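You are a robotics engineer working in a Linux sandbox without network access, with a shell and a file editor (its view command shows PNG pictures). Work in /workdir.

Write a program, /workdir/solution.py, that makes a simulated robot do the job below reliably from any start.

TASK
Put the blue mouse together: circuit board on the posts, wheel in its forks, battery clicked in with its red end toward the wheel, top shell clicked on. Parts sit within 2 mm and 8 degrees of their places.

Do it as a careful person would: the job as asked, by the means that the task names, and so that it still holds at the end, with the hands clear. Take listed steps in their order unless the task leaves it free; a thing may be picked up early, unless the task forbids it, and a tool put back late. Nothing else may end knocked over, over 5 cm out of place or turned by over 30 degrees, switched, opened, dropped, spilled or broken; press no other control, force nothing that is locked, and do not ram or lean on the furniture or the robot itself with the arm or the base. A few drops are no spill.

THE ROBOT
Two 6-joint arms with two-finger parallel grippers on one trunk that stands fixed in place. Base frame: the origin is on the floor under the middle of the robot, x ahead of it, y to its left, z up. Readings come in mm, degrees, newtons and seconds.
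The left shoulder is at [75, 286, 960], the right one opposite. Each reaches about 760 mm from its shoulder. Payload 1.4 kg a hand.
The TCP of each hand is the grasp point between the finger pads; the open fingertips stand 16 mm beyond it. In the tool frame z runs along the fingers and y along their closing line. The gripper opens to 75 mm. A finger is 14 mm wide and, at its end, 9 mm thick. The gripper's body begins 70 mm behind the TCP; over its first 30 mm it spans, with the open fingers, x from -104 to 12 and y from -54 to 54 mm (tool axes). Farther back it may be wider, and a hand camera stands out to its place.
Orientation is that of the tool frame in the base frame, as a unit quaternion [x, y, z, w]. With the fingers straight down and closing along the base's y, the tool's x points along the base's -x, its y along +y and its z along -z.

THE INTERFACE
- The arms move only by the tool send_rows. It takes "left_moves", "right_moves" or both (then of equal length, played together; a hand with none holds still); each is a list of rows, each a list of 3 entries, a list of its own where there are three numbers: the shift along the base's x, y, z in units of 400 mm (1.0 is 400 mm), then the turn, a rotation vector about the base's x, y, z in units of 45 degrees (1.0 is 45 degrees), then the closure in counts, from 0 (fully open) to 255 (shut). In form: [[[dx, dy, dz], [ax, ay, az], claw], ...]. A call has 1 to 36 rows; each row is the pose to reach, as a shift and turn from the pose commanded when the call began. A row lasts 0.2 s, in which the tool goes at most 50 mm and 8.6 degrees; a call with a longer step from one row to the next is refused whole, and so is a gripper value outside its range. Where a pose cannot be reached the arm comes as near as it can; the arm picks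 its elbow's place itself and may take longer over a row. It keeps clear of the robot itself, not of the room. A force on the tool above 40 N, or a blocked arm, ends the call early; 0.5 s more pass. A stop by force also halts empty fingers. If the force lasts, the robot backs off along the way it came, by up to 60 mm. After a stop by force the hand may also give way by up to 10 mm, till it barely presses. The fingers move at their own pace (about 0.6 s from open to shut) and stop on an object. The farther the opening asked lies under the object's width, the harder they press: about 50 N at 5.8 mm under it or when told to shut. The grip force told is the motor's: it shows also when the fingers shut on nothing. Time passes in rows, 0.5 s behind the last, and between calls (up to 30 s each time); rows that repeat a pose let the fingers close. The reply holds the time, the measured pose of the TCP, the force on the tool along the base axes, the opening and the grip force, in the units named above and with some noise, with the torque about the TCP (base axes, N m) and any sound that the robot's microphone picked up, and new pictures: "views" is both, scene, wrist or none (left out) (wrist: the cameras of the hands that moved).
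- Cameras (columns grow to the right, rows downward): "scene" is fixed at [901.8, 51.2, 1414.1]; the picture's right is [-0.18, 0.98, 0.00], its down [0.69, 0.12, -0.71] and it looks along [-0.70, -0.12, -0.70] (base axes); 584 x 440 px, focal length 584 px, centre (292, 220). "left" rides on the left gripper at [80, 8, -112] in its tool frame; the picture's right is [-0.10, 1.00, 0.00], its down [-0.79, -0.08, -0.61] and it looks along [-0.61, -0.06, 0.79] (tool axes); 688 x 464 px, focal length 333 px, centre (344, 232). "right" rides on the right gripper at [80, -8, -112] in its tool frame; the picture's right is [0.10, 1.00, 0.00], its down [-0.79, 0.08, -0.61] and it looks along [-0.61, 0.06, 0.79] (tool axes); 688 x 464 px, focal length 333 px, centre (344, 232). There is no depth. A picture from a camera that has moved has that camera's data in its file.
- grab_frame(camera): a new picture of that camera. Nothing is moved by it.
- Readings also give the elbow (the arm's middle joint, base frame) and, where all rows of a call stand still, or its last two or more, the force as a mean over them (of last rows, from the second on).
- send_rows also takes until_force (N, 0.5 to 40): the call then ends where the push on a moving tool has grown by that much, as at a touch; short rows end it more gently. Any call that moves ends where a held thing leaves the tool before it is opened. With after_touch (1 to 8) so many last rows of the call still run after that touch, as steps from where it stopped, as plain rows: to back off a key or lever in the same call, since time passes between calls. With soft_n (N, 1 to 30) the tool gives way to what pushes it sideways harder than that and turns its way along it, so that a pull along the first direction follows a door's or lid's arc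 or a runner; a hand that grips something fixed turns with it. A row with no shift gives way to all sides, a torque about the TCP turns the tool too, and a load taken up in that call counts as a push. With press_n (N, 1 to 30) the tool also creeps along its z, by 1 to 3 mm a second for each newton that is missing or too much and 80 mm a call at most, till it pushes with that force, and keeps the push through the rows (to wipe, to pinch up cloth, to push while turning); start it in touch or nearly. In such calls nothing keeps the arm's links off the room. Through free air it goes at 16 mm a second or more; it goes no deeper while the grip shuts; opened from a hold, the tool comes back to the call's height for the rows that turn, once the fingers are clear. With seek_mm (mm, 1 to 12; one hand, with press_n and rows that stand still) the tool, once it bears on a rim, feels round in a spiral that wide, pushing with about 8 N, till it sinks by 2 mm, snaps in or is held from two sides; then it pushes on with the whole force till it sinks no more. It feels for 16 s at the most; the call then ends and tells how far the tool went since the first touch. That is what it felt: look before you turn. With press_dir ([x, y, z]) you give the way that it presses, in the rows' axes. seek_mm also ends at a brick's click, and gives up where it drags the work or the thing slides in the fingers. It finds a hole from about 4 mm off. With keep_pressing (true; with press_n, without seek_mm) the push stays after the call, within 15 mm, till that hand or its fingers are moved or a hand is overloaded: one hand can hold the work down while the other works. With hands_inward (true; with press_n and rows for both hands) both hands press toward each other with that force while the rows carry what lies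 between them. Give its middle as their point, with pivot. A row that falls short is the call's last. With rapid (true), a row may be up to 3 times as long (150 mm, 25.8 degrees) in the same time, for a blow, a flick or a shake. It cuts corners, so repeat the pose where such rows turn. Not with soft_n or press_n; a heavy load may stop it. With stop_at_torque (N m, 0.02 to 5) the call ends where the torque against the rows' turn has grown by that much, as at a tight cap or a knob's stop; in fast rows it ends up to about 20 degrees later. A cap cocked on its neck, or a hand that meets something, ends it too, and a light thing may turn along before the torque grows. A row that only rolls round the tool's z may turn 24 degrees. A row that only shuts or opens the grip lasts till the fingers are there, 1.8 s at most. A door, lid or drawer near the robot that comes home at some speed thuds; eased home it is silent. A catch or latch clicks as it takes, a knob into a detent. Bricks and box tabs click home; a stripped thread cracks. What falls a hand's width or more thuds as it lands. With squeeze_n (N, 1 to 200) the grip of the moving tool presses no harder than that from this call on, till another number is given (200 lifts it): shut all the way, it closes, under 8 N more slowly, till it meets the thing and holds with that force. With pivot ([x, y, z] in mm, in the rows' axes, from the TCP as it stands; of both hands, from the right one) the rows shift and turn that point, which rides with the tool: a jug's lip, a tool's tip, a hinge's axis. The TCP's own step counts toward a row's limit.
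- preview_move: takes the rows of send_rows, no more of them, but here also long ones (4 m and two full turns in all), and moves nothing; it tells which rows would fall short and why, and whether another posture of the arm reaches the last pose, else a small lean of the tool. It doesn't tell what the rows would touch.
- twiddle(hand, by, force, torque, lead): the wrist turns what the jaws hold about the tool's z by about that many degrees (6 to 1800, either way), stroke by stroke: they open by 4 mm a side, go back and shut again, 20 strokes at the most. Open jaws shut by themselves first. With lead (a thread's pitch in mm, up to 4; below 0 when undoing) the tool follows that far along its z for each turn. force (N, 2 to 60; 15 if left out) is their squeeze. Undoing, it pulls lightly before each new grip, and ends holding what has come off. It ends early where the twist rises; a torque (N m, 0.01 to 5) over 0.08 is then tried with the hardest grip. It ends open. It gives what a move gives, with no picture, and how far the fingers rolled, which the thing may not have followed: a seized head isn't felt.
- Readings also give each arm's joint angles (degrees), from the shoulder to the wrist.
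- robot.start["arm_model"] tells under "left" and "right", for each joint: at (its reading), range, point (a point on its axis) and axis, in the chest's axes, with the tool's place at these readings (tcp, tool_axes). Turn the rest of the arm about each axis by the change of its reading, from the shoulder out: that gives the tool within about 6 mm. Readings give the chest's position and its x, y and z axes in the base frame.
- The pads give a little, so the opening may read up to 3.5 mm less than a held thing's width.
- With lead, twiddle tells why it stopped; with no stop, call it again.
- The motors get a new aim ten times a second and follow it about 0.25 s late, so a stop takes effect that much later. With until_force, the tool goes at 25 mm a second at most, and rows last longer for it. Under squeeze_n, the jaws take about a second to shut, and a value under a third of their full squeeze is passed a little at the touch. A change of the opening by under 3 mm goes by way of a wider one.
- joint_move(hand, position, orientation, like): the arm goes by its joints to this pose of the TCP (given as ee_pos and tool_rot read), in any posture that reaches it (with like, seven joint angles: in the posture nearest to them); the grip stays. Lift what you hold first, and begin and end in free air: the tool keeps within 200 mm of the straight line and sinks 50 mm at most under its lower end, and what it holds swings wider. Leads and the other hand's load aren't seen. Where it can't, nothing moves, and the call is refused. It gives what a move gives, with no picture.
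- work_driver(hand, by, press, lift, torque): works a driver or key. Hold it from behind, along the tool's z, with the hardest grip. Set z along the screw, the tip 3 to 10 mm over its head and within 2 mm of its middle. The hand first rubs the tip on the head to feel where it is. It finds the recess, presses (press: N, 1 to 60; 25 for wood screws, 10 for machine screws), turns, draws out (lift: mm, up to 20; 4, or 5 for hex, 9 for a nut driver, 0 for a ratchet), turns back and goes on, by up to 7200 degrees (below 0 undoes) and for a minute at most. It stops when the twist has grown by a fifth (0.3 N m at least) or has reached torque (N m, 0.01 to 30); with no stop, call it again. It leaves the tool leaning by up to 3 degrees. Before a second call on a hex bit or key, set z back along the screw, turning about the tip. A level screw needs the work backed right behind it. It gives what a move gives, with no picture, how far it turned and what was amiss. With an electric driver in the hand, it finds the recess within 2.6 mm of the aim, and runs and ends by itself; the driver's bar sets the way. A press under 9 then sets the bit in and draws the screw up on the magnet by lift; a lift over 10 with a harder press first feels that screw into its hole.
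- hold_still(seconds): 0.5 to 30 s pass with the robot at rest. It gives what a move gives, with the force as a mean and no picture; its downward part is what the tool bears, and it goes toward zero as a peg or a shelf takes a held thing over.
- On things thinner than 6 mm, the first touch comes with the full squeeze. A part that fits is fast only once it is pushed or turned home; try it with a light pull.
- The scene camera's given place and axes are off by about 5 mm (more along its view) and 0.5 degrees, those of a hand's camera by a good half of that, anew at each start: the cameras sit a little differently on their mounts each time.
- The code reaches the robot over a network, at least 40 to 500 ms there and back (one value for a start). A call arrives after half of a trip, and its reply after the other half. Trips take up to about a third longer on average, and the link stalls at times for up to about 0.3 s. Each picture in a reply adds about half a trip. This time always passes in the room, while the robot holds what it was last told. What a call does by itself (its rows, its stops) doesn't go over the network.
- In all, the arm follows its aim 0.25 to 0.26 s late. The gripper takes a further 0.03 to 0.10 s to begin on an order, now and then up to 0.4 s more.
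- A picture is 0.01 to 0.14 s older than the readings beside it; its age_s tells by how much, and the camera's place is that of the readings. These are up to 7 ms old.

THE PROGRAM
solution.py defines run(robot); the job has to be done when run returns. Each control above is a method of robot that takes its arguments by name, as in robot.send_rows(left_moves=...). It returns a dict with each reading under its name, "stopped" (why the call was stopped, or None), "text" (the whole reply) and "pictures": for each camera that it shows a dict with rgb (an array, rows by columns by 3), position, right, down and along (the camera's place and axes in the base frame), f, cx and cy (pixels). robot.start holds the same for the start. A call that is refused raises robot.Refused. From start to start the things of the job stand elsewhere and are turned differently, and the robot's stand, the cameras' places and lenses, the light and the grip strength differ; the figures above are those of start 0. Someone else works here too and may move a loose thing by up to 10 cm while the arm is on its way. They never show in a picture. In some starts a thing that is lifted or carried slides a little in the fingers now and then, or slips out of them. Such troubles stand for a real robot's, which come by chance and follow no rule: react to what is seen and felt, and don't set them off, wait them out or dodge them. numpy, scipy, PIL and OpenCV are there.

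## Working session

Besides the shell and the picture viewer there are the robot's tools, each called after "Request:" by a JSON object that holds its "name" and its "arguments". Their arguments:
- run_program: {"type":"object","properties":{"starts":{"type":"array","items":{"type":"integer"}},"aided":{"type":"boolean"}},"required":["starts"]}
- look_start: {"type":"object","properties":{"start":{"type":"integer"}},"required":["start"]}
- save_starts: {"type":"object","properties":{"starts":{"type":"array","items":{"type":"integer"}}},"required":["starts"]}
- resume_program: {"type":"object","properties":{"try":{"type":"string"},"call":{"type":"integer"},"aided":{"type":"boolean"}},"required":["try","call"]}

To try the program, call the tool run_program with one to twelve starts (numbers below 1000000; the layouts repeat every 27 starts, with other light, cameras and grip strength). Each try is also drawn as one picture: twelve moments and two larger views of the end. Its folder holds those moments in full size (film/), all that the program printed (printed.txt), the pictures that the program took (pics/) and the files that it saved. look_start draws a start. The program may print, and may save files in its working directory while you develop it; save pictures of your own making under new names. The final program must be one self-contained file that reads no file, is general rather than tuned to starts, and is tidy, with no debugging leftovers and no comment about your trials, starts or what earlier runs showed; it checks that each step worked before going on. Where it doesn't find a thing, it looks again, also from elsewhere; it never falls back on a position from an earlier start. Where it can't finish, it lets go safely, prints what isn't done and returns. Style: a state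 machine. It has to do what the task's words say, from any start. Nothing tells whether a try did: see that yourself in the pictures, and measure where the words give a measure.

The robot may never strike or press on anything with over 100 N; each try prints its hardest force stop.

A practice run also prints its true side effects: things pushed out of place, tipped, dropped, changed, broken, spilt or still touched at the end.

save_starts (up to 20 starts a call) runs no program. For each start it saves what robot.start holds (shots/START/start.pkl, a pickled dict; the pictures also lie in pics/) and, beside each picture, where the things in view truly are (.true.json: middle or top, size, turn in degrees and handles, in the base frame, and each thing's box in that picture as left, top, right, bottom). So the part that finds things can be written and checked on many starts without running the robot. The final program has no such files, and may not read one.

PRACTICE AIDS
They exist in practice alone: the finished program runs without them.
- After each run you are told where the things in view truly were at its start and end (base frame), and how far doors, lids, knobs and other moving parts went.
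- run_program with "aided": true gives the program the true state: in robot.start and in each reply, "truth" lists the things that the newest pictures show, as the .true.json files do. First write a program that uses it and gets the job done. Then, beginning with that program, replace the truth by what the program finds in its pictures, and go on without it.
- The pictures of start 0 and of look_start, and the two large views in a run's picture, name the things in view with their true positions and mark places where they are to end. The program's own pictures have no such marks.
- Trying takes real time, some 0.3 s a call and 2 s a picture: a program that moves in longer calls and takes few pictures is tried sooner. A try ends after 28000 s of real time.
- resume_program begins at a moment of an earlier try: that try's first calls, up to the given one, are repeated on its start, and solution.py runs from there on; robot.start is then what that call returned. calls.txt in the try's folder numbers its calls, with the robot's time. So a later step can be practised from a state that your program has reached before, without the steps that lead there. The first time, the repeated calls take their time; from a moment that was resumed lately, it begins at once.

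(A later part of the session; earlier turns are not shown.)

Request:
{"name": "run_program", "arguments": {"starts": [405,406,407,408,409,410,411,412,413,414,415,416]}}

```text
start 405: the program ran to its end; ended at 347 s after 211 calls; force stops 0; side effects: none; picture: runs/051_start405/film.png
truly, at the start (base frame, mm): mouse circuit board middle [544.0, -49.0, 776.0], turned 112.0 degrees; orange scroll wheel middle [350.0, 53.0, 777.0], turned -45.0 degrees; mouse battery middle [425.0, -72.0, 771.0], turned -45.0 degrees; blue top shell middle [470.0, -117.0, 778.0], turned -45.0 degrees; yellow screwdriver middle [271.0, 269.0, 766.0], turned 129.0 degrees; 6 mm case screw middle [426.0, 167.0, 767.0], turned 163.0 degrees; 6 mm case screw middle [432.0, 152.0, 767.0], turned -123.0 degrees; 6 mm case screw middle [433.0, 162.0, 768.0], turned 48.0 degrees; 8 mm case screw middle [446.0, 144.0, 772.0], turned 153.0 degrees; 6 mm case screw middle [431.0, 177.0, 767.0], turned 51.0 degrees; 8 mm case screw middle [456.0, 140.0, 773.0], turned -108.0 degrees; 6 mm case screw middle [439.0, 164.0, 767.0], turned 2.0 degrees; 6 mm case screw middle [445.0, 150.0, 767.0], turned -33.0 degrees; screw tub middle [464.0, 156.0, 787.0], turned -45.0 degrees; 6 mm case screw middle [452.0, 156.0, 767.0], turned 164.0 degrees; 6 mm case screw middle [450.0, 168.0, 767.0], turned 91.0 degrees
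truly, at the end (base frame, mm): mouse circuit board middle [393.0, 0.0, 779.0], turned -45.0 degrees; orange scroll wheel middle [398.0, 4.0, 785.0], turned -45.0 degrees; mouse battery middle [357.0, -36.0, 775.0], turned -45.0 degrees; blue top shell middle [373.0, -20.0, 786.0], turned -45.0 degrees; green screwdriver middle [262.0, 421.0, 771.0], turned 43.0 degrees; keyboard receiver middle [180.0, 512.0, 789.0], turned 138.0 degrees; eraser middle [354.0, 379.0, 764.0], turned -43.0 degrees; monitor plug middle [243.0, 500.0, 767.0], turned 34.0 degrees; yellow screwdriver middle [271.0, 269.0, 766.0], turned 129.0 degrees; smartphone middle [351.0, 289.0, 764.0], turned -55.0 degrees; keypad phone middle [376.0, 443.0, 766.0], turned -58.0 degrees; wired mouse middle [426.0, 381.0, 779.0], turned -57.0 degrees; memory stick middle [503.0, 309.0, 823.0], turned -130.0 degrees; memory stick middle [397.0, 516.0, 762.0], turned -101.0 degrees; cooler fan middle [118.0, 625.0, 822.0], turned to -0.0 degrees (shut 0.0, open 360.0); memory stick middle [518.0, 325.0, 817.0], turned -124.0 degrees
truly, parts that move: bench drawer slides from 0 (shut) to 300 (open) mm: 0 at the start, 0 to 0 on the way, 0 at the end; cooler fan turns from 0 (shut) to 360 (open) degrees: -0 at the start, -0 to -0 on the way, -0 at the end
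The mouse is put together.

start 406: the program ran to its end; ended at 382 s after 198 calls; force stops 0; side effects: none; picture: runs/051_start406/film.png
truly, at the start (base frame, mm): mouse circuit board middle [459.0, 96.0, 777.0], turned -155.0 degrees; orange scroll wheel middle [456.0, 18.0, 777.0], turned -45.0 degrees; mouse battery middle [531.0, -107.0, 771.0], turned -45.0 degrees; blue top shell middle [576.0, -152.0, 778.0], turned -45.0 degrees; yellow screwdriver middle [377.0, 234.0, 766.0], turned 129.0 degrees; smartphone middle [457.0, 254.0, 764.0], turned -55.0 degrees; green screwdriver middle [368.0, 386.0, 771.0], turned 43.0 degrees; mouse bottom shell middle [481.0, -57.0, 772.0], turned -45.0 degrees; shallow service tray middle [484.0, -60.0, 770.0], turned -45.0 degrees; screw tub middle [570.0, 120.0, 787.0], turned -45.0 degrees; eraser middle [460.0, 344.0, 764.0], turned -43.0 degrees; 8 mm case screw middle [573.0, 115.0, 773.0], turned 155.0 degrees; wired mouse middle [532.0, 346.0, 779.0], turned -57.0 degrees; memory stick middle [609.0, 274.0, 823.0], turned -130.0 degrees; bench drawer middle [463.0, 18.0, 661.0], slid to 0.0 (shut 0.0, open 300.0); memory stick middle [621.0, 276.0, 820.0], turned 51.0 degrees
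truly, at the end (base frame, mm): mouse circuit board middle [503.0, -38.0, 779.0], turned -46.0 degrees; orange scroll wheel middle [507.0, -34.0, 785.0], turned -45.0 degrees; mouse battery middle [467.0, -72.0, 774.0], turned -46.0 degrees; blue top shell middle [483.0, -57.0, 786.0], turned -45.0 degrees; green screwdriver middle [368.0, 386.0, 771.0], turned 43.0 degrees; keyboard receiver middle [286.0, 477.0, 789.0], turned 138.0 degrees; monitor plug middle [349.0, 465.0, 767.0], turned 34.0 degrees; cooler fan middle [224.0, 589.0, 822.0], turned to -0.0 degrees (shut 0.0, open 360.0); processor cooler middle [224.0, 589.0, 802.0], turned -42.0 degrees; eraser middle [460.0, 344.0, 764.0], turned -43.0 degrees; yellow screwdriver middle [377.0, 234.0, 766.0], turned 129.0 degrees; fitted mainboard middle [244.0, 623.0, 788.0], turned -42.0 degrees; keypad phone middle [482.0, 407.0, 766.0], turned -58.0 degrees; smartphone middle [457.0, 254.0, 764.0], turned -55.0 degrees; mains connector middle [441.0, 565.0, 769.0], turned 45.0 degrees; wired mouse middle [532.0, 346.0, 779.0], turned -57.0 degrees
truly, parts that move: bench drawer slides from 0 (shut) to 300 (open) mm: 0 at the start, 0 to 0 on the way, 0 at the end; cooler fan turns from 0 (shut) to 360 (open) degrees: -0 at the start, -0 to -0 on the way, -0 at the end
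The mouse is put together.

start 407: the program ran to its end; ended at 405 s after 227 calls; force stops 0; side effects: none; picture: runs/051_start407/film.png
truly, at the start (base frame, mm): mouse circuit board middle [482.0, 229.0, 775.0], turned 62.0 degrees; orange scroll wheel middle [421.0, 195.0, 777.0], turned -45.0 degrees; mouse battery middle [496.0, 70.0, 771.0], turned -45.0 degrees; blue top shell middle [541.0, 25.0, 778.0], turned -45.0 degrees; yellow screwdriver middle [342.0, 410.0, 766.0], turned 129.0 degrees; mouse bottom shell middle [445.0, 120.0, 772.0], turned -45.0 degrees; shallow service tray middle [449.0, 117.0, 770.0], turned -45.0 degrees; screw tub middle [535.0, 297.0, 787.0], turned -45.0 degrees; 8 mm case screw middle [537.0, 292.0, 773.0], turned 155.0 degrees; smartphone middle [422.0, 431.0, 764.0], turned -55.0 degrees; bench drawer middle [428.0, 195.0, 661.0], slid to 0.0 (shut 0.0, open 300.0); green screwdriver middle [333.0, 563.0, 771.0], turned 43.0 degrees; memory stick middle [574.0, 450.0, 823.0], turned -130.0 degrees; memory stick middle [604.0, 423.0, 827.0], turned 51.0 degrees; eraser middle [424.0, 520.0, 764.0], turned -43.0 degrees; memory stick middle [586.0, 452.0, 820.0], turned 51.0 degrees
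truly, at the end (base frame, mm): orange scroll wheel middle [469.0, 145.0, 785.0], turned -45.0 degrees; blue top shell middle [445.0, 121.0, 786.0], turned -45.0 degrees; yellow screwdriver middle [342.0, 410.0, 766.0], turned 129.0 degrees; green screwdriver middle [333.0, 563.0, 771.0], turned 43.0 degrees; smartphone middle [422.0, 431.0, 764.0], turned -55.0 degrees; eraser middle [424.0, 520.0, 764.0], turned -43.0 degrees; screw tub middle [535.0, 297.0, 787.0], turned -45.0 degrees; wired mouse middle [497.0, 523.0, 779.0], turned -57.0 degrees; monitor plug middle [313.0, 641.0, 767.0], turned 34.0 degrees; memory stick middle [574.0, 450.0, 823.0], turned -130.0 degrees; keypad phone middle [447.0, 584.0, 766.0], turned -58.0 degrees; mouse bottom shell middle [445.0, 121.0, 772.0], turned -46.0 degrees; shallow service tray middle [449.0, 117.0, 770.0], turned -45.0 degrees; memory stick middle [586.0, 452.0, 820.0], turned 51.0 degrees; memory stick middle [604.0, 423.0, 827.0], turned 51.0 degrees; bench drawer middle [428.0, 195.0, 661.0], slid to 0.0 (shut 0.0, open 300.0)
truly, parts that move: bench drawer slides from 0 (shut) to 300 (open) mm: 0 at the start, 0 to 0 on the way, 0 at the end; Enter key slides from 0 (shut) to 4 (open) mm: -0 at the start, -0 to -0 on the way, -0 at the end
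Setback with the circuit board: it is not seen where it lay.
Setback with the top shell: there was no room for a finger beside it.
The mouse is put together.

start 408: the program ran to its end; ended at 260 s after 178 calls; force stops 0; side effects: none; picture: runs/051_start408/film.png
truly, at the start (base frame, mm): mouse circuit board middle [303.0, 67.0, 778.0], turned 133.0 degrees; orange scroll wheel middle [421.0, 124.0, 777.0], turned -45.0 degrees; mouse battery middle [496.0, -1.0, 771.0], turned -45.0 degrees; blue top shell middle [541.0, -46.0, 778.0], turned -45.0 degrees; mouse bottom shell middle [445.0, 49.0, 772.0], turned -45.0 degrees; yellow screwdriver middle [342.0, 340.0, 766.0], turned 129.0 degrees; shallow service tray middle [449.0, 46.0, 770.0], turned -45.0 degrees; 8 mm case screw middle [513.0, 189.0, 767.0], turned 60.0 degrees; 8 mm case screw middle [517.0, 193.0, 767.0], turned -108.0 degrees; 5 mm case screw middle [527.0, 177.0, 767.0], turned 149.0 degrees; screw tub middle [535.0, 226.0, 787.0], turned -45.0 degrees; smartphone middle [422.0, 360.0, 764.0], turned -55.0 degrees; 5 mm case screw middle [538.0, 174.0, 768.0], turned 76.0 degrees; 5 mm case screw middle [543.0, 179.0, 768.0], turned -14.0 degrees; green screwdriver middle [333.0, 492.0, 771.0], turned 43.0 degrees; bench drawer middle [428.0, 124.0, 661.0], slid to 0.0 (shut 0.0, open 300.0)
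truly, at the end (base frame, mm): mouse circuit board middle [462.0, 68.0, 779.0], turned -45.0 degrees; orange scroll wheel middle [466.0, 72.0, 785.0], turned -45.0 degrees; mouse battery middle [427.0, 32.0, 774.0], turned -45.0 degrees; blue top shell middle [442.0, 48.0, 786.0], turned -45.0 degrees; screw tub middle [535.0, 226.0, 787.0], turned -45.0 degrees; 8 mm case screw middle [517.0, 193.0, 767.0], turned -108.0 degrees; 8 mm case screw middle [513.0, 189.0, 767.0], turned 60.0 degrees; 5 mm case screw middle [527.0, 177.0, 767.0], turned 149.0 degrees; 5 mm case screw middle [538.0, 174.0, 768.0], turned 76.0 degrees; 5 mm case screw middle [543.0, 179.0, 768.0], turned -14.0 degrees; pink box middle [629.0, 386.0, 814.0], turned -40.0 degrees; mouse bottom shell middle [442.0, 48.0, 772.0], turned -45.0 degrees; shallow service tray middle [449.0, 46.0, 770.0], turned -45.0 degrees; bench drawer middle [428.0, 124.0, 661.0], slid to 0.0 (shut 0.0, open 300.0)
truly, parts that move: bench drawer slides from 0 (shut) to 300 (open) mm: 0 at the start, 0 to 0 on the way, 0 at the end
Setback with the circuit board: it has stopped 7 mm above its seat.
Setback with the circuit board: the arm was stopped: stopped in row 5 (left hand): the held thing left the tool; the commanded pose is now the measured one.
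The mouse is put together.

start 409: the program ran to its end; ended at 295 s after 194 calls; force stops 0; side effects: none; picture: runs/051_start409/film.png
truly, at the start (base frame, mm): mouse circuit board middle [256.0, 174.0, 775.0], turned 24.0 degrees; orange scroll wheel middle [421.0, 195.0, 777.0], turned -45.0 degrees; mouse battery middle [496.0, 70.0, 771.0], turned -45.0 degrees; blue top shell middle [534.0, 11.0, 778.0], turned 123.0 degrees; yellow screwdriver middle [342.0, 410.0, 766.0], turned 129.0 degrees; 8 mm case screw middle [488.0, 299.0, 769.0], turned -135.0 degrees; 6 mm case screw middle [488.0, 318.0, 767.0], turned 114.0 degrees; mouse bottom shell middle [445.0, 120.0, 772.0], turned -45.0 degrees; 6 mm case screw middle [500.0, 277.0, 767.0], turned -145.0 degrees; 6 mm case screw middle [497.0, 308.0, 767.0], turned 163.0 degrees; 6 mm case screw middle [503.0, 293.0, 767.0], turned -123.0 degrees; shallow service tray middle [449.0, 117.0, 770.0], turned -45.0 degrees; 6 mm case screw middle [504.0, 304.0, 768.0], turned 48.0 degrees; 6 mm case screw middle [501.0, 318.0, 767.0], turned 51.0 degrees; smartphone middle [422.0, 431.0, 764.0], turned -55.0 degrees; 8 mm case screw middle [517.0, 286.0, 772.0], turned 153.0 degrees
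truly, at the end (base frame, mm): orange scroll wheel middle [470.0, 143.0, 785.0], turned -46.0 degrees; blue top shell middle [445.0, 120.0, 786.0], turned -47.0 degrees; yellow screwdriver middle [342.0, 410.0, 766.0], turned 129.0 degrees; green screwdriver middle [333.0, 563.0, 771.0], turned 43.0 degrees; smartphone middle [422.0, 431.0, 764.0], turned -55.0 degrees; 6 mm case screw middle [488.0, 318.0, 767.0], turned 114.0 degrees; eraser middle [424.0, 521.0, 764.0], turned -43.0 degrees; 8 mm case screw middle [488.0, 299.0, 769.0], turned -135.0 degrees; 6 mm case screw middle [497.0, 308.0, 767.0], turned 163.0 degrees; 6 mm case screw middle [501.0, 318.0, 767.0], turned 51.0 degrees; 6 mm case screw middle [503.0, 293.0, 767.0], turned -123.0 degrees; 6 mm case screw middle [504.0, 304.0, 768.0], turned 48.0 degrees; 6 mm case screw middle [509.0, 306.0, 767.0], turned 2.0 degrees; 6 mm case screw middle [500.0, 277.0, 767.0], turned -145.0 degrees; 6 mm case screw middle [516.0, 323.0, 767.0], turned -83.0 degrees; 8 mm case screw middle [517.0, 286.0, 772.0], turned 153.0 degrees
truly, parts that move: bench drawer slides from 0 (shut) to 300 (open) mm: 0 at the start, 0 to 0 on the way, 0 at the end
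Setback with the circuit board: it has stopped 5 mm above its seat.
The mouse is put together.

start 410: the program ran to its end; ended at 271 s after 172 calls; force stops 0; side effects: none; picture: runs/051_start410/film.png
truly, at the start (base frame, mm): mouse circuit board middle [235.0, 188.0, 769.0], turned 88.0 degrees; orange scroll wheel middle [315.0, 89.0, 777.0], turned -45.0 degrees; mouse battery middle [390.0, -36.0, 771.0], turned -45.0 degrees; blue top shell middle [435.0, -81.0, 778.0], turned -45.0 degrees; 6 mm case screw middle [391.0, 202.0, 767.0], turned 163.0 degrees; 6 mm case screw middle [397.0, 187.0, 767.0], turned -123.0 degrees; 8 mm case screw middle [411.0, 179.0, 772.0], turned 153.0 degrees; 6 mm case screw middle [400.0, 181.0, 767.0], turned 129.0 degrees; 6 mm case screw middle [398.0, 197.0, 768.0], turned 48.0 degrees; 8 mm case screw middle [420.0, 175.0, 773.0], turned -108.0 degrees; 6 mm case screw middle [395.0, 212.0, 767.0], turned 51.0 degrees; 8 mm case screw middle [409.0, 169.0, 768.0], turned 166.0 degrees; 6 mm case screw middle [407.0, 175.0, 768.0], turned -98.0 degrees; screw tub middle [429.0, 191.0, 787.0], turned -45.0 degrees; 6 mm case screw middle [410.0, 185.0, 767.0], turned -33.0 degrees; yellow screwdriver middle [236.0, 304.0, 766.0], turned 129.0 degrees
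truly, at the end (base frame, mm): orange scroll wheel middle [361.0, 40.0, 785.0], turned -46.0 degrees; blue top shell middle [336.0, 15.0, 786.0], turned -46.0 degrees; smartphone middle [316.0, 325.0, 764.0], turned -55.0 degrees; yellow screwdriver middle [236.0, 304.0, 766.0], turned 129.0 degrees; green screwdriver middle [227.0, 457.0, 771.0], turned 43.0 degrees; eraser middle [318.0, 414.0, 764.0], turned -43.0 degrees; wired mouse middle [391.0, 416.0, 779.0], turned -57.0 degrees; memory stick middle [468.0, 344.0, 823.0], turned -130.0 degrees; keypad phone middle [341.0, 478.0, 766.0], turned -58.0 degrees; memory stick middle [480.0, 346.0, 820.0], turned 51.0 degrees; memory stick middle [483.0, 361.0, 817.0], turned -124.0 degrees; memory stick middle [489.0, 369.0, 814.0], turned -124.0 degrees; memory stick middle [498.0, 317.0, 827.0], turned 51.0 degrees; memory stick middle [497.0, 377.0, 812.0], turned -124.0 degrees; memory stick middle [501.0, 383.0, 811.0], turned -124.0 degrees; memory stick marked OK middle [501.0, 389.0, 812.0], turned -127.0 degrees
truly, parts that move: bench drawer slides from 0 (shut) to 300 (open) mm: 0 at the start, 0 to 0 on the way, 0 at the end
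The mouse is put together.

start 411: the program ran to its end; ended at 724 s after 298 calls; force stops 0; side effects: none; picture: runs/051_start411/film.png
truly, at the start (base frame, mm): mouse circuit board middle [294.0, -12.0, 775.0], turned 117.0 degrees; orange scroll wheel middle [421.0, 53.0, 777.0], turned -45.0 degrees; mouse battery middle [496.0, -72.0, 771.0], turned -45.0 degrees; blue top shell middle [541.0, -116.0, 778.0], turned -45.0 degrees; yellow screwdriver middle [342.0, 269.0, 766.0], turned 129.0 degrees; mouse bottom shell middle [445.0, -21.0, 772.0], turned -45.0 degrees; smartphone middle [422.0, 289.0, 764.0], turned -55.0 degrees; shallow service tray middle [449.0, -25.0, 770.0], turned -45.0 degrees; 6 mm case screw middle [509.0, 164.0, 767.0], turned 2.0 degrees; 8 mm case screw middle [517.0, 144.0, 772.0], turned 153.0 degrees; 8 mm case screw middle [515.0, 134.0, 768.0], turned 166.0 degrees; 8 mm case screw middle [517.0, 123.0, 767.0], turned -108.0 degrees; 8 mm case screw middle [513.0, 118.0, 767.0], turned 60.0 degrees; 6 mm case screw middle [516.0, 182.0, 767.0], turned -83.0 degrees; 8 mm case screw middle [526.0, 140.0, 773.0], turned -108.0 degrees; 6 mm case screw middle [520.0, 168.0, 767.0], turned 91.0 degrees
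truly, at the end (base frame, mm): mouse circuit board middle [490.0, -1.0, 779.0], turned -47.0 degrees; orange scroll wheel middle [450.0, 24.0, 772.0], turned -151.0 degrees; mouse battery middle [508.0, -80.0, 771.0], turned -46.0 degrees; blue top shell middle [550.0, -124.0, 778.0], turned -46.0 degrees; green screwdriver middle [333.0, 422.0, 771.0], turned 43.0 degrees; yellow screwdriver middle [342.0, 269.0, 766.0], turned 129.0 degrees; eraser middle [424.0, 379.0, 764.0], turned -43.0 degrees; smartphone middle [422.0, 289.0, 764.0], turned -55.0 degrees; keypad phone middle [447.0, 443.0, 766.0], turned -58.0 degrees; wired mouse middle [497.0, 381.0, 779.0], turned -57.0 degrees; memory stick middle [574.0, 309.0, 823.0], turned -130.0 degrees; memory stick middle [586.0, 311.0, 820.0], turned 51.0 degrees; memory stick middle [589.0, 325.0, 817.0], turned -124.0 degrees; 6 mm case screw middle [501.0, 177.0, 767.0], turned 51.0 degrees; 6 mm case screw middle [523.0, 209.0, 767.0], turned 36.0 degrees; memory stick middle [595.0, 334.0, 814.0], turned -124.0 degrees
truly, parts that move: bench drawer slides from 0 (shut) to 300 (open) mm: 0 at the start, 0 to 0 on the way, 0 at the end
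Setback with the circuit board: it has stopped 6 mm above its seat.
Setback with the wheel: the arm was stopped: stopped in row 6 (left hand): the held thing left the tool; the commanded pose is now the measured one.
Setback with the wheel: something is in the fingers' way.
Setback with the wheel: something is in the fingers' way.
Setback with the wheel: something is in the fingers' way.
Setback with the wheel: something is in the fingers' way.
Setback with the wheel: something is in the fingers' way.
Setback with the wheel: something is in the fingers' way.
Setback with the wheel: something is in the fingers' way.
Setback with the wheel: something is in the fingers' way.
Setback with the wheel: something is in the fingers' way.
Setback with the wheel: something is in the fingers' way.
Setback with the wheel: something is in the fingers' way.
Setback with the wheel: something is in the fingers' way.
Setback with the wheel: something is in the fingers' way.
Setback with the wheel: something is in the fingers' way.
Setback with the wheel: something is in the fingers' way.
Setback with the wheel: something is in the fingers' way.
Not done: wheel, battery, top shell.

start 412: the program ran to its end; ended at 262 s after 175 calls; force stops 0; side effects: none; picture: runs/051_start412/film.png
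truly, at the start (base frame, mm): mouse circuit board middle [449.0, 336.0, 779.0], turned 55.0 degrees; orange scroll wheel middle [310.0, 285.0, 777.0], turned 0.0 degrees; mouse battery middle [452.0, 250.0, 771.0], turned 0.0 degrees; blue top shell middle [515.0, 250.0, 778.0], turned 0.0 degrees; 8 mm case screw middle [284.0, 406.0, 769.0], turned -90.0 degrees; 6 mm case screw middle [308.0, 399.0, 767.0], turned -100.0 degrees; 6 mm case screw middle [283.0, 419.0, 767.0], turned -152.0 degrees; 6 mm case screw middle [298.0, 413.0, 767.0], turned -78.0 degrees; 6 mm case screw middle [305.0, 411.0, 767.0], turned 174.0 degrees; 8 mm case screw middle [314.0, 417.0, 772.0], turned -162.0 degrees; 6 mm case screw middle [292.0, 421.0, 768.0], turned 93.0 degrees; yellow screwdriver middle [102.0, 382.0, 766.0], turned 174.0 degrees; 6 mm case screw middle [280.0, 429.0, 767.0], turned 96.0 degrees; 8 mm case screw middle [320.0, 409.0, 768.0], turned -149.0 degrees; 8 mm case screw middle [323.0, 421.0, 773.0], turned -63.0 degrees; 6 mm case screw middle [314.0, 411.0, 768.0], turned -53.0 degrees
truly, at the end (base frame, mm): orange scroll wheel middle [381.0, 285.0, 785.0], turned 0.0 degrees; blue top shell middle [381.0, 251.0, 786.0], turned -1.0 degrees; screw tub middle [318.0, 438.0, 787.0], turned 0.0 degrees; 8 mm case screw middle [324.0, 436.0, 773.0], turned -160.0 degrees; 8 mm case screw middle [313.0, 446.0, 769.0], turned -25.0 degrees; 8 mm case screw middle [326.0, 462.0, 772.0], turned -156.0 degrees; yellow screwdriver middle [102.0, 382.0, 766.0], turned 174.0 degrees; memory stick middle [278.0, 576.0, 827.0], turned 96.0 degrees; memory stick middle [237.0, 574.0, 823.0], turned -85.0 degrees; smartphone middle [144.0, 453.0, 764.0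], turned -10.0 degrees; memory stick middle [310.0, 581.0, 823.0], turned -85.0 degrees; mouse bottom shell middle [381.0, 251.0, 772.0], turned -1.0 degrees; memory stick middle [245.0, 584.0, 820.0], turned 96.0 degrees; shallow service tray middle [385.0, 250.0, 770.0], turned 0.0 degrees; memory stick middle [236.0, 596.0, 817.0], turned -79.0 degrees; memory stick middle [312.0, 594.0, 819.0], turned 91.0 degrees
truly, parts that move: bench drawer slides from 0 (shut) to 300 (open) mm: 0 at the start, 0 to 0 on the way, 0 at the end
Setback with the circuit board: it is not seen where it lay.
The mouse is put together.

start 413: the program ran to its end; ended at 297 s after 174 calls; force stops 0; side effects: none; picture: runs/051_start413/film.png
truly, at the start (base frame, mm): mouse circuit board middle [362.0, -86.0, 769.0], turned -36.0 degrees; orange scroll wheel middle [386.0, 89.0, 777.0], turned -45.0 degrees; mouse battery middle [461.0, -36.0, 771.0], turned -45.0 degrees; blue top shell middle [506.0, -81.0, 778.0], turned -45.0 degrees; mouse bottom shell middle [410.0, 14.0, 772.0], turned -45.0 degrees; shallow service tray middle [414.0, 11.0, 770.0], turned -45.0 degrees; yellow screwdriver middle [307.0, 304.0, 766.0], turned 129.0 degrees; 8 mm case screw middle [482.0, 180.0, 772.0], turned 153.0 degrees; 6 mm case screw middle [469.0, 198.0, 768.0], turned 48.0 degrees; 8 mm case screw middle [491.0, 176.0, 773.0], turned -108.0 degrees; screw tub middle [499.0, 191.0, 787.0], turned -45.0 degrees; 6 mm case screw middle [487.0, 192.0, 767.0], turned 164.0 degrees; 6 mm case screw middle [485.0, 204.0, 767.0], turned 91.0 degrees; 8 mm case screw middle [491.0, 187.0, 770.0], turned 55.0 degrees; 8 mm case screw middle [502.0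, 186.0, 773.0], turned 155.0 degrees; 6 mm case screw middle [491.0, 204.0, 768.0], turned -177.0 degrees
truly, at the end (base frame, mm): mouse circuit board middle [430.0, 33.0, 779.0], turned -45.0 degrees; orange scroll wheel middle [434.0, 37.0, 785.0], turned -44.0 degrees; mouse battery middle [395.0, -2.0, 775.0], turned -45.0 degrees; blue top shell middle [410.0, 14.0, 786.0], turned -45.0 degrees; green screwdriver middle [297.0, 457.0, 771.0], turned 43.0 degrees; yellow screwdriver middle [307.0, 304.0, 766.0], turned 129.0 degrees; smartphone middle [387.0, 325.0, 764.0], turned -55.0 degrees; eraser middle [389.0, 415.0, 764.0], turned -43.0 degrees; keyboard receiver middle [216.0, 548.0, 789.0], turned 138.0 degrees; monitor plug middle [278.0, 535.0, 767.0], turned 34.0 degrees; keypad phone middle [411.0, 478.0, 766.0], turned -58.0 degrees; wired mouse middle [462.0, 417.0, 779.0], turned -57.0 degrees; memory stick middle [538.0, 345.0, 823.0], turned -130.0 degrees; memory stick middle [551.0, 346.0, 820.0], turned 51.0 degrees; memory stick middle [553.0, 361.0, 817.0], turned -124.0 degrees; memory stick middle [432.0, 552.0, 762.0], turned -101.0 degrees
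truly, parts that move: bench drawer slides from 0 (shut) to 300 (open) mm: 0 at the start, 0 to 0 on the way, 0 at the end
The mouse is put together.

start 414: the program ran to its end; ended at 337 s after 189 calls; force stops 0; side effects: none; picture: runs/051_start414/film.png
truly, at the start (base frame, mm): mouse circuit board middle [378.0, -102.0, 769.0], turned 169.0 degrees; orange scroll wheel middle [386.0, 89.0, 777.0], turned -45.0 degrees; mouse battery middle [461.0, -36.0, 771.0], turned -45.0 degrees; blue top shell middle [506.0, -81.0, 778.0], turned -45.0 degrees; yellow screwdriver middle [307.0, 304.0, 766.0], turned 129.0 degrees; 8 mm case screw middle [453.0, 193.0, 769.0], turned -135.0 degrees; mouse bottom shell middle [410.0, 14.0, 772.0], turned -45.0 degrees; 6 mm case screw middle [464.0, 171.0, 767.0], turned -145.0 degrees; 6 mm case screw middle [453.0, 212.0, 767.0], turned 114.0 degrees; 6 mm case screw middle [461.0, 202.0, 767.0], turned 163.0 degrees; 6 mm case screw middle [468.0, 187.0, 767.0], turned -123.0 degrees; shallow service tray middle [414.0, 11.0, 770.0], turned -45.0 degrees; 6 mm case screw middle [471.0, 181.0, 767.0], turned 129.0 degrees; 8 mm case screw middle [477.0, 153.0, 767.0], turned 60.0 degrees; 6 mm case screw middle [469.0, 198.0, 768.0], turned 48.0 degrees; 8 mm case screw middle [480.0, 169.0, 768.0], turned 166.0 degrees
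truly, at the end (base frame, mm): mouse circuit board middle [428.0, 35.0, 779.0], turned -44.0 degrees; orange scroll wheel middle [433.0, 39.0, 785.0], turned -45.0 degrees; mouse battery middle [394.0, -1.0, 774.0], turned -45.0 degrees; blue top shell middle [409.0, 15.0, 786.0], turned -44.0 degrees; yellow screwdriver middle [307.0, 304.0, 766.0], turned 129.0 degrees; smartphone middle [387.0, 325.0, 764.0], turned -55.0 degrees; 6 mm case screw middle [453.0, 212.0, 767.0], turned 114.0 degrees; 6 mm case screw middle [466.0, 212.0, 767.0], turned 51.0 degrees; 8 mm case screw middle [453.0, 193.0, 769.0], turned -135.0 degrees; 6 mm case screw middle [461.0, 202.0, 767.0], turned 163.0 degrees; 6 mm case screw middle [469.0, 198.0, 768.0], turned 48.0 degrees; 6 mm case screw middle [474.0, 199.0, 767.0], turned 2.0 degrees; 6 mm case screw middle [468.0, 187.0, 767.0], turned -123.0 degrees; 6 mm case screw middle [471.0, 181.0, 767.0], turned 129.0 degrees; 6 mm case screw middle [464.0, 171.0, 767.0], turned -145.0 degrees; 8 mm case screw middle [482.0, 180.0, 772.0], turned 153.0 degrees
truly, parts that move: bench drawer slides from 0 (shut) to 300 (open) mm: 0 at the start, 0 to 0 on the way, 0 at the end
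Setback with the top shell: there was no room for a finger beside it.
The mouse is put together.

start 415: the program ran to its end; ended at 334 s after 212 calls; force stops 0; side effects: none; picture: runs/051_start415/film.png
truly, at the start (base frame, mm): mouse circuit board middle [360.0, 66.0, 775.0], turned -50.0 degrees; orange scroll wheel middle [421.0, 195.0, 777.0], turned -45.0 degrees; mouse battery middle [496.0, 70.0, 771.0], turned -45.0 degrees; blue top shell middle [541.0, 25.0, 778.0], turned -45.0 degrees; yellow screwdriver middle [342.0, 410.0, 766.0], turned 129.0 degrees; mouse bottom shell middle [445.0, 120.0, 772.0], turned -45.0 degrees; 8 mm case screw middle [488.0, 299.0, 769.0], turned -135.0 degrees; shallow service tray middle [449.0, 117.0, 770.0], turned -45.0 degrees; 6 mm case screw middle [500.0, 277.0, 767.0], turned -145.0 degrees; 6 mm case screw middle [489.0, 318.0, 767.0], turned 114.0 degrees; 6 mm case screw middle [497.0, 308.0, 767.0], turned 163.0 degrees; 6 mm case screw middle [503.0, 293.0, 767.0], turned -123.0 degrees; 8 mm case screw middle [513.0, 259.0, 767.0], turned 60.0 degrees; 8 mm case screw middle [517.0, 286.0, 772.0], turned 153.0 degrees; 8 mm case screw middle [515.0, 275.0, 768.0], turned 166.0 degrees; 8 mm case screw middle [517.0, 264.0, 767.0], turned -108.0 degrees
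truly, at the end (base frame, mm): orange scroll wheel middle [463.0, 141.0, 785.0], turned -45.0 degrees; blue top shell middle [440.0, 116.0, 786.0], turned -45.0 degrees; yellow screwdriver middle [342.0, 410.0, 766.0], turned 129.0 degrees; green screwdriver middle [333.0, 563.0, 771.0], turned 43.0 degrees; smartphone middle [422.0, 431.0, 764.0], turned -55.0 degrees; 6 mm case screw middle [489.0, 318.0, 767.0], turned 114.0 degrees; 8 mm case screw middle [488.0, 299.0, 769.0], turned -135.0 degrees; 6 mm case screw middle [497.0, 308.0, 767.0], turned 163.0 degrees; 6 mm case screw middle [501.0, 318.0, 767.0], turned 51.0 degrees; 6 mm case screw middle [503.0, 293.0, 767.0], turned -123.0 degrees; 6 mm case screw middle [500.0, 277.0, 767.0], turned -145.0 degrees; 6 mm case screw middle [516.0, 323.0, 767.0], turned -83.0 degrees; 8 mm case screw middle [517.0, 286.0, 772.0], turned 153.0 degrees; 6 mm case screw middle [523.0, 350.0, 767.0], turned 36.0 degrees; 8 mm case screw middle [515.0, 275.0, 768.0], turned 166.0 degrees; 8 mm case screw middle [526.0, 281.0, 773.0], turned -108.0 degrees
truly, parts that move: bench drawer slides from 0 (shut) to 300 (open) mm: 0 at the start, 0 to 0 on the way, 0 at the end
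Setback with the top shell: the arm was stopped: stopped in row 6 (right hand): the arm was blocked; the commanded pose is now the measured one.
The mouse is put together.

start 416: the program ran to its end; ended at 262 s after 167 calls; force stops 0; side effects: none; picture: runs/051_start416/film.png
truly, at the start (base frame, mm): mouse circuit board middle [256.0, 269.0, 777.0], turned 27.0 degrees; orange scroll wheel middle [310.0, 285.0, 777.0], turned 0.0 degrees; mouse battery middle [452.0, 250.0, 771.0], turned 0.0 degrees; blue top shell middle [515.0, 250.0, 778.0], turned 0.0 degrees; 8 mm case screw middle [284.0, 406.0, 769.0], turned -90.0 degrees; 6 mm case screw middle [271.0, 420.0, 767.0], turned 159.0 degrees; 6 mm case screw middle [308.0, 399.0, 767.0], turned -100.0 degrees; 6 mm case screw middle [283.0, 419.0, 767.0], turned -152.0 degrees; 8 mm case screw middle [314.0, 417.0, 772.0], turned -162.0 degrees; 6 mm case screw middle [298.0, 413.0, 767.0], turned -78.0 degrees; 8 mm case screw middle [323.0, 421.0, 773.0], turned -63.0 degrees; screw tub middle [318.0, 438.0, 787.0], turned 0.0 degrees; 6 mm case screw middle [305.0, 411.0, 767.0], turned 174.0 degrees; 6 mm case screw middle [292.0, 421.0, 768.0], turned 93.0 degrees; 6 mm case screw middle [280.0, 429.0, 767.0], turned 96.0 degrees; 8 mm case screw middle [320.0, 409.0, 768.0], turned -149.0 degrees
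truly, at the end (base frame, mm): orange scroll wheel middle [381.0, 283.0, 785.0], turned 0.0 degrees; blue top shell middle [380.0, 249.0, 786.0], turned -1.0 degrees; screw tub middle [318.0, 438.0, 787.0], turned 0.0 degrees; yellow screwdriver middle [102.0, 382.0, 766.0], turned 174.0 degrees; memory stick middle [278.0, 576.0, 827.0], turned 96.0 degrees; memory stick middle [237.0, 574.0, 823.0], turned -85.0 degrees; mouse bottom shell middle [380.0, 249.0, 772.0], turned -1.0 degrees; smartphone middle [144.0, 453.0, 764.0], turned -10.0 degrees; memory stick middle [310.0, 581.0, 823.0], turned -85.0 degrees; shallow service tray middle [385.0, 250.0, 770.0], turned 0.0 degrees; memory stick middle [245.0, 584.0, 820.0], turned 96.0 degrees; memory stick middle [312.0, 594.0, 819.0], turned 91.0 degrees; memory stick middle [236.0, 596.0, 817.0], turned -79.0 degrees; memory stick middle [235.0, 607.0, 814.0], turned -79.0 degrees; memory stick middle [310.0, 611.0, 815.0], turned -79.0 degrees; memory stick middle [275.0, 608.0, 807.0], turned 102.0 degrees
truly, parts that move: bench drawer slides from 0 (shut) to 300 (open) mm: 0 at the start, 0 to 0 on the way, 0 at the end
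The mouse is put together.
```

View /workdir/runs/051_start411/film.png

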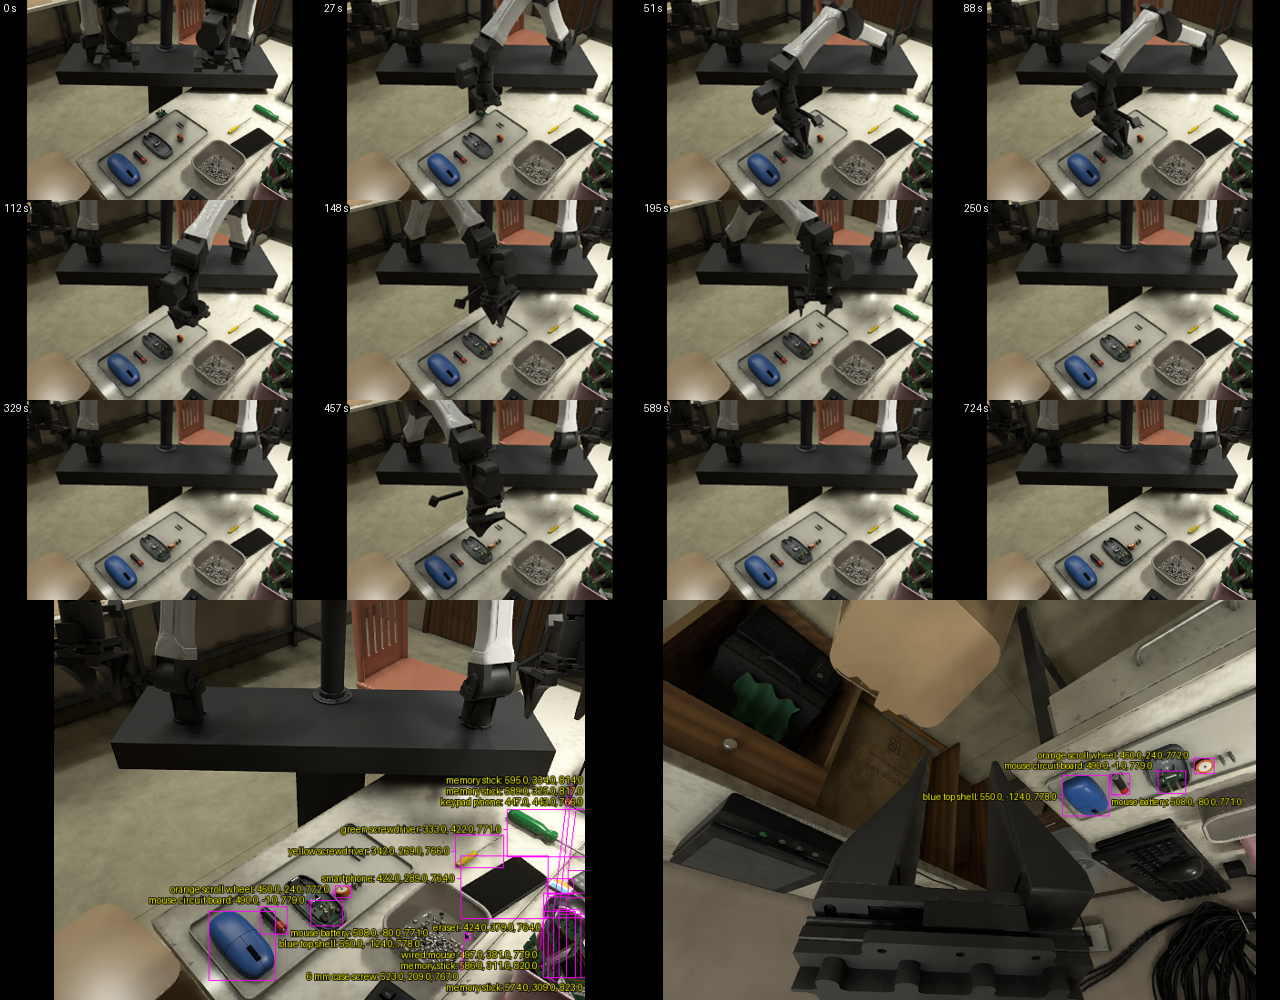

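```bash
cd /workdir/runs/051_start411; ls; ls film; ls pics | grep png | tr '\n' ' '; echo; sed -n 1,5p calls.txt | cut -c1-250; grep -n -i 'left the' calls.txt | cut -c1-300
```

```text
calls.txt
film
film.png
pics
printed.txt
solution.py
00_0s.png
01_27s.png
02_51s.png
03_88s.png
04_112s.png
05_148s.png
06_195s.png
07_250s.png
08_329s.png
09_457s.png
10_589s.png
11_724s.png
000_left.png 000_right.png 000_scene.png 004_left.png 006_left.png 009_left.png 013_left.png 016_left.png 020_left.png 024_left.png 028_left.png 030_left.png 034_left.png 054_left.png 058_left.png 060_left.png 077_left.png 080_left.png 084_left.png 087_left.png 091_left.png 098_left.png 103_right.png 107_right.png 109_right.png 115_right.png 119_right.png 122_right.png 125_right.png 133_right.png 138_left.png 143_left.png 145_left.png 151_left.png 156_right.png 159_right.png 162_right.png 167_right.png 172_left.png 176_left.png 178_left.png 184_left.png 189_right.png 191_right.png 193_right.png 199_right.png 204_left.png 207_left.png 209_left.png 215_left.png 218_left.png 221_left.png 224_left.png 229_left.png 234_right.png 236_right.png 238_right.png 244_right.png 247_right.png 249_right.png 251_right.png 257_right.png 262_left.png 265_left.png 267_left.png 273_left.png 278_right.png 282_right.png 284_right.png 289_right.png 294_left.png 297_left.png 299_left.png 305_left.png 309_left.png 311_left.png 313_left.png 318_left.png 322_left.png 325_left.png 327_left.png 333_left.png 338_right.png 341_right.png 343_right.png 
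1 3.4 s send_rows
2 6.3 s send_rows
3 6.4 s grab_frame
4 9.7 s send_rows
5 9.9 s grab_frame
```

```bash
cd /workdir/runs/051_start411; python3 - <<'E'
import cv2,numpy as np
names='087_left 091_left 098_left 103_right 109_right 115_right 122_right 145_left 162_right 178_left 209_left 343_right'.split()
ims=[]
for n in names:
    im=cv2.imread(f'pics/{n}.png'); im=(255*(im/255.)**.75).astype(np.uint8)
    im=im[110:400,170:520]; im=cv2.resize(im,None,fx=1.15,fy=1.15,interpolation=cv2.INTER_CUBIC)
    cv2.putText(im,n,(4,16),0,0.55,(0,255,255),2); ims.append(im)
cv2.imwrite('/workdir/view/a.jpg',np.vstack([np.hstack(ims[i:i+4]) for i in range(0,12,4)]),[1,88])
E
cd /workdir; sed -n 312,400p solution.py
```

```text
        model.box((100, BEAM_FRONT), (y, y + 60), (800, 860), BLACK)
    return model.finish()


# Cuts through a finger: tool z, front and back x, thickness at front and back, gap to the pad's plane.
FINGER = np.array([(16, 3.4, -7.2, 2.7, 2, 0), (13, 3.2, -10.2, 3.5, 3, 0), (8, 3.4, -15.1, 4.2, 4, 0),
                   (0, 3.4, -22.5, 5.7, 5, 0.2), (-10, 3.2, -31.5, 7.5, 6, 0.8), (-25, 3.7, -45, 13, 8, 1.7),
                   (-45, 3.3, -60.5, 22, 10, 2.4), (-68, 10, -90, 23, 12, 3.5)])


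def gripper(opening):
    model = Model()
    for side in (-1, 1):
        model.loft([np.array([(x, side * (opening / 2 + y), z)
                              for x, y in ((front, gap), (front, thick), (back, thin), (back, gap))])
                    for z, front, back, thick, thin, gap in FINGER], BLACK)
    model.box((-100, 10), (-54, 54), (-100, -68), BLACK)
    return model.finish(clarity=0.82, exact=model.points[:, 2] > -50)


@dataclasses.dataclass(eq=False)
class Hold:
    """A place on a part for the fingertips."""
    point: tuple
    width: float            # between the pads
    room: float             # the fingers open this much wider
    give: float             # they may stop this much higher
    across: int = 0         # the part's axis along which they close
    cost: float = 0
    pitches: tuple = range(-45, 11, 5)                  # degrees by which the fingers' backs may be lowered
    leans: tuple = (0, -4, 4, -8, 8, -13, 13)           # and by which they may lean to a side
    spare: bool = False     # round the part's middle: good only for moving it to where another hold can be had


@dataclasses.dataclass(eq=False)
class Part:
    name: str
    model: Model
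    hue: tuple = None       # middle, spread (degrees) and least saturation of its colour
    area: float = 0         # of that colour, seen from above
    patch: tuple = None     # the middle of that colour
    rest: float = 0         # height of its origin over the bench when it lies there
    lean: float = 3         # degrees by which it may lean as it lies
    axis: int = None        # it looks the same when it is turned about this axis
    seat: tuple = None      # its origin when it is in place, in the bottom shell's axes
    entry: float = 0        # height over the seat at which it can first touch
    holds: tuple = ()
    clicks: bool = False

    def __post_init__(self):
        self.low, self.high = self.model.points.min(0), self.model.points.max(0)
        self.centre = (self.low + self.high) / 2
        self.patch = self.centre if self.patch is None else np.array(self.patch)
        self.corners = np.array(list(itertools.product(*zip(self.low, self.high))))

    def spreads(self, shift, angle):
        return spreads(shift, np.broadcast_to(angle, 3) * (np.arange(3) != self.axis))


TUB = Part("tub of screws", screw_tub(), patch=(0, 0, 6), rest=-4, lean=0.3)
BASE = Part("bottom shell", bottom_shell(), area=5000, rest=0.8, lean=0.3)
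BOARD = Part("circuit board", circuit_board(), (145, 40, 0.09), 900, lean=20, seat=(0, 28, 5.1), entry=7.4,
             holds=(Hold((0, 6, 10.8), 15.2, 12, 2.5, pitches=range(-45, 16, 5)),
                    Hold((0, 6, 8), 10, 13, 3.5, across=1, cost=0.7, pitches=range(-45, 16, 5))))
TOPPLED = 63 * DEG      # the wheel's slant when it has fallen over; by its tread it can be stood up again
TREAD = Hold((0, 0, 0), 24.2, 9, 4.5, across=1, pitches=(0, -25, 25, -45), leans=(0,), spare=True)
WHEEL = Part("wheel", scroll_wheel(), (20, 11, 0.5), 250, rest=13, axis=0, seat=(0, 34, 20.4), entry=14,
             holds=(Hold((0, 0, 6), 8.2, 16, 2.5), TREAD,
                    *(dataclasses.replace(TREAD, pitches=(-65, -85, 65, 85), leans=(lean,), cost=abs(lean) / 30)
                      for lean in (0, -30, 30, -55, 55))))
BATTERY = Part("battery", battery_cell(), (358, 11, 0.42), 190, (0, 17, 0), rest=7, axis=1, seat=(0, -22.7, 9),
               entry=13, clicks=True,
               holds=(Hold((0, 0, -3.2), 13.9, 11, 2.5, pitches=range(-45, 1, 5)),
                      Hold((0, 0, 0), 50.4, 12, 2.5, across=1, pitches=(0, -15), leans=(0,), spare=True)))
TOP = Part("top shell", top_shell(), (217, 16, 0.35), 5500, seat=(0, 0, 7.1), entry=25.5, clicks=True,
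           holds=tuple(Hold((0, y, 3.6), 58, 6, 2, cost=(y / 14) ** 2) for y in (0, -12, 12, -24)))
ORDER = (BOARD, WHEEL, BATTERY, TOP)


@functools.cache
def assembled(parts):
    """The bottom shell with these parts in place, as one model."""
    model = Model()
    model.include(BASE.model, 0)
    for part in parts:
        model.include(part.model, part.seat)
    return model.finish(clarity=0.88 if parts else 1)
```

View /workdir/view/a.jpg

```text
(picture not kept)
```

```bash
cd /workdir; cat src/h_plan*; grep -n "def wheel" -A16 src/c_parts*
```

```text
# ---------------------------------------------------------------- choosing how to hold a part

FINGERTIP = np.array([-1.6, 0, 16])
DOWN = np.diag([-1.0, 1, -1])
HOVER = 45
BEAM = (pose(), np.array([-50, -432, 0]), np.array([BEAM_FRONT + 4, 432, 862]))
# A finger takes up the room of these blocks: tool z of the lower face, x of the back, thickness.
FINGER_BLOCKS = ((16, -8.6, 9), (4.5, -38, 12), (-16, -66, 20), (-42, -95, 22))


@functools.cache
def hand_points(opening):
    """Points on the underside of the fingers, the gripper's body and its camera, in the tool's axes."""
    fingers = [(x, side * (opening / 2 + out), z) for z, back, thick in FINGER_BLOCKS for side in (-1, 1)
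               for x in np.linspace(back, 5.4, int(-back / 10) + 2) for out in (0, thick)]
    body = itertools.product(np.linspace(-104, 12, 5), np.linspace(-54, 54, 5), [-70])
    camera = [(x, y, z) for x, z in ((55, -92), (80, -103), (105, -120)) for y in (-32, 0, 32)]
    return np.array([*fingers, *body, *camera])


def distances(points, boxes):
    """From each point to the nearest of the boxes, which are given as (frame, low corner, high corner)."""
    least = np.inf
    for frame, low, high in boxes:
        inside = apply(inverse(frame), points)
        outside = np.maximum(low - inside, inside - high)
        least = np.minimum(least, np.linalg.norm(np.maximum(outside, 0), axis=-1) + np.minimum(outside.max(-1), 0))
    return least


def clearance(points, boxes):
    return distances(points, boxes).min()


def hidden_share(points, eye, boxes):
    """How many of the points the boxes hide from the eye, from 0 to 1."""
    return (distances(np.linspace(points, eye, 24)[3:], boxes) < 0).any(0).mean()


def strain(arm, joints):
    """Grows as a posture nears the joints' limits or full stretch."""
    if joints is None:
        return np.inf
    margins = np.minimum(joints - arm.limits[0], arm.limits[1] - joints) / DEG
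    elbow = joints[2] / DEG
    if margins.min() < 3 or elbow < 24:
        return np.inf
    return (np.maximum(20 - margins, 0) ** 2).sum() / 100 + (max(52 - elbow, 0) / 12) ** 2


@dataclasses.dataclass
class Grasp:
    """A way to hold a part: facing tells at which of its ends the camera is; the angles are in degrees."""
    part: Part
    hold: Hold
    side: str
    facing: int
    pitch: float
    lean: float

    @property
    def kind(self):
        return self.hold, self.side, self.facing

    @property
    def oddness(self):
        slant = 1 if self.hold.spare else (self.pitch / 18) ** 2 + (self.lean / 5) ** 2
        return slant + self.hold.cost + 0.5 * (self.facing > 0)

    @property
    def opening(self):
        return self.hold.width + self.hold.room

    def tool(self, held=False):
        """The tool's pose in the part's axes. Once held, a part with flat sides lies square to the pads."""
        lean = (0 if held and self.part.axis != 1 else self.lean) * DEG
        rot = turn(self.hold.across * np.pi / 2 * Z) @ turn(lean * Y) @ np.c_[self.facing * Y, self.facing * X, -Z]
        rot = rot @ turn(self.pitch * DEG * Y)
        rise = 7 * abs(np.sin(self.pitch * DEG)) + (self.hold.width / 2 + 6) * abs(np.sin(lean))
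        return pose(self.hold.point + (3.5 * rot[:, 2] if self.hold.spare else rise * Z), rot) @ pose(-FINGERTIP)


class Planner:
    """Weighs the grasps for a part; those of a kind or with a hold that has failed cost more."""

    def __init__(self, belief, part, failed):
        self.belief, self.failed = belief, failed
        self.grasps = sorted((Grasp(part, hold, *choice) for hold in part.holds for choice in
                              itertools.product(belief.arms, (-1, 1), hold.pitches, hold.leans)), key=self.cost)
        self.proper = [grasp for grasp in self.grasps if not grasp.hold.spare]

    def cost(self, grasp):
        return grasp.oddness + 2 * self.failed.count(grasp.kind) + 6 * self.failed.count(grasp.hold)

    def awkwardness(self, grasp, frame, boxes, held):
        """How awkward it is to have the hand on the part at this pose, and above it; infinite if impossible."""
        belief, hand = self.belief, hand_points(grasp.opening)
        arm, tool = belief.arms[grasp.side], frame @ grasp.tool(held)
        points = apply(tool, hand)
        heights = points[:, 2] - belief["bench"][2, 3]
        gap = min(clearance(points, boxes), heights[hand[:, 2] < 0].min() - 6)
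        if gap < 0 or heights.min() < -6 or abs(tool[2, 1]) > 0.55:
            return np.inf
        joints = belief.joints_for(grasp.side, tool)
        cost = strain(arm, joints)
        if np.isfinite(cost):
            cost += strain(arm, belief.joints_for(grasp.side, pose(HOVER * Z) @ tool, joints))
        eye = (tool @ arm.mount)[:3, 3] + 10 * Z
        hidden = hidden_share(apply(frame, (grasp.part.corners + grasp.part.centre) / 2), eye, boxes)
        return cost / 2 + (max(10 - gap, 0) / 4) ** 2 + 8 * hidden

    def direct(self, source, around_source, seat, around_seat):
        """The cost of the easiest way from one pose to the other, and its grasp."""
        least, best, at_seat = np.inf, None, {}
        for grasp in itertools.takewhile(lambda grasp: self.cost(grasp) < least, self.proper):
            key = grasp.side, grasp.tool(held=True).tobytes()
            if key not in at_seat:
                at_seat[key] = self.awkwardness(grasp, seat, around_seat, held=True)
            cost = self.cost(grasp) + at_seat[key]
            if cost < least:
                cost += self.awkwardness(grasp, source, around_source, held=False)
            if cost < least:
                least, best = cost, grasp
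        return least, best

    def shortlist(self, frame, boxes, held):
        """The easiest grasp of each kind at a pose, with its cost."""
        best = {}
        for grasp in self.proper if held else self.grasps:
            least = best.get(grasp.kind, (np.inf,))[0]
            if self.cost(grasp) < least:
                cost = self.cost(grasp) + self.awkwardness(grasp, frame, boxes, held)
                if cost < least:
                    best[grasp.kind] = cost, grasp
        ranked = sorted(best.values(), key=lambda choice: choice[0])
        return ranked[:4] + [choice for choice in ranked[4:] if choice[1].hold is TREAD]

    def detour(self, firsts, seconds, spots, boxes, slants=(0,)):
        """The easiest way with a change of grasp at one of these spots: its cost, first grasp and stopover."""
        best = np.inf, None, None
        for spot, yaw, slant in itertools.product(spots, np.arange(0, 360, 20) * DEG, slants):
            frame = pose(spot, turn(yaw * Z) @ turn(slant * Y))
            after = min((cost + self.awkwardness(grasp, frame, boxes, False) for cost, grasp in seconds), default=99)
            for cost, grasp in firsts:
                if cost + after < best[0]:
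                    total = cost + after + self.awkwardness(grasp, frame, boxes, True)
                    best = min(best, (total, grasp, frame), key=lambda way: way[0])
        return best
```

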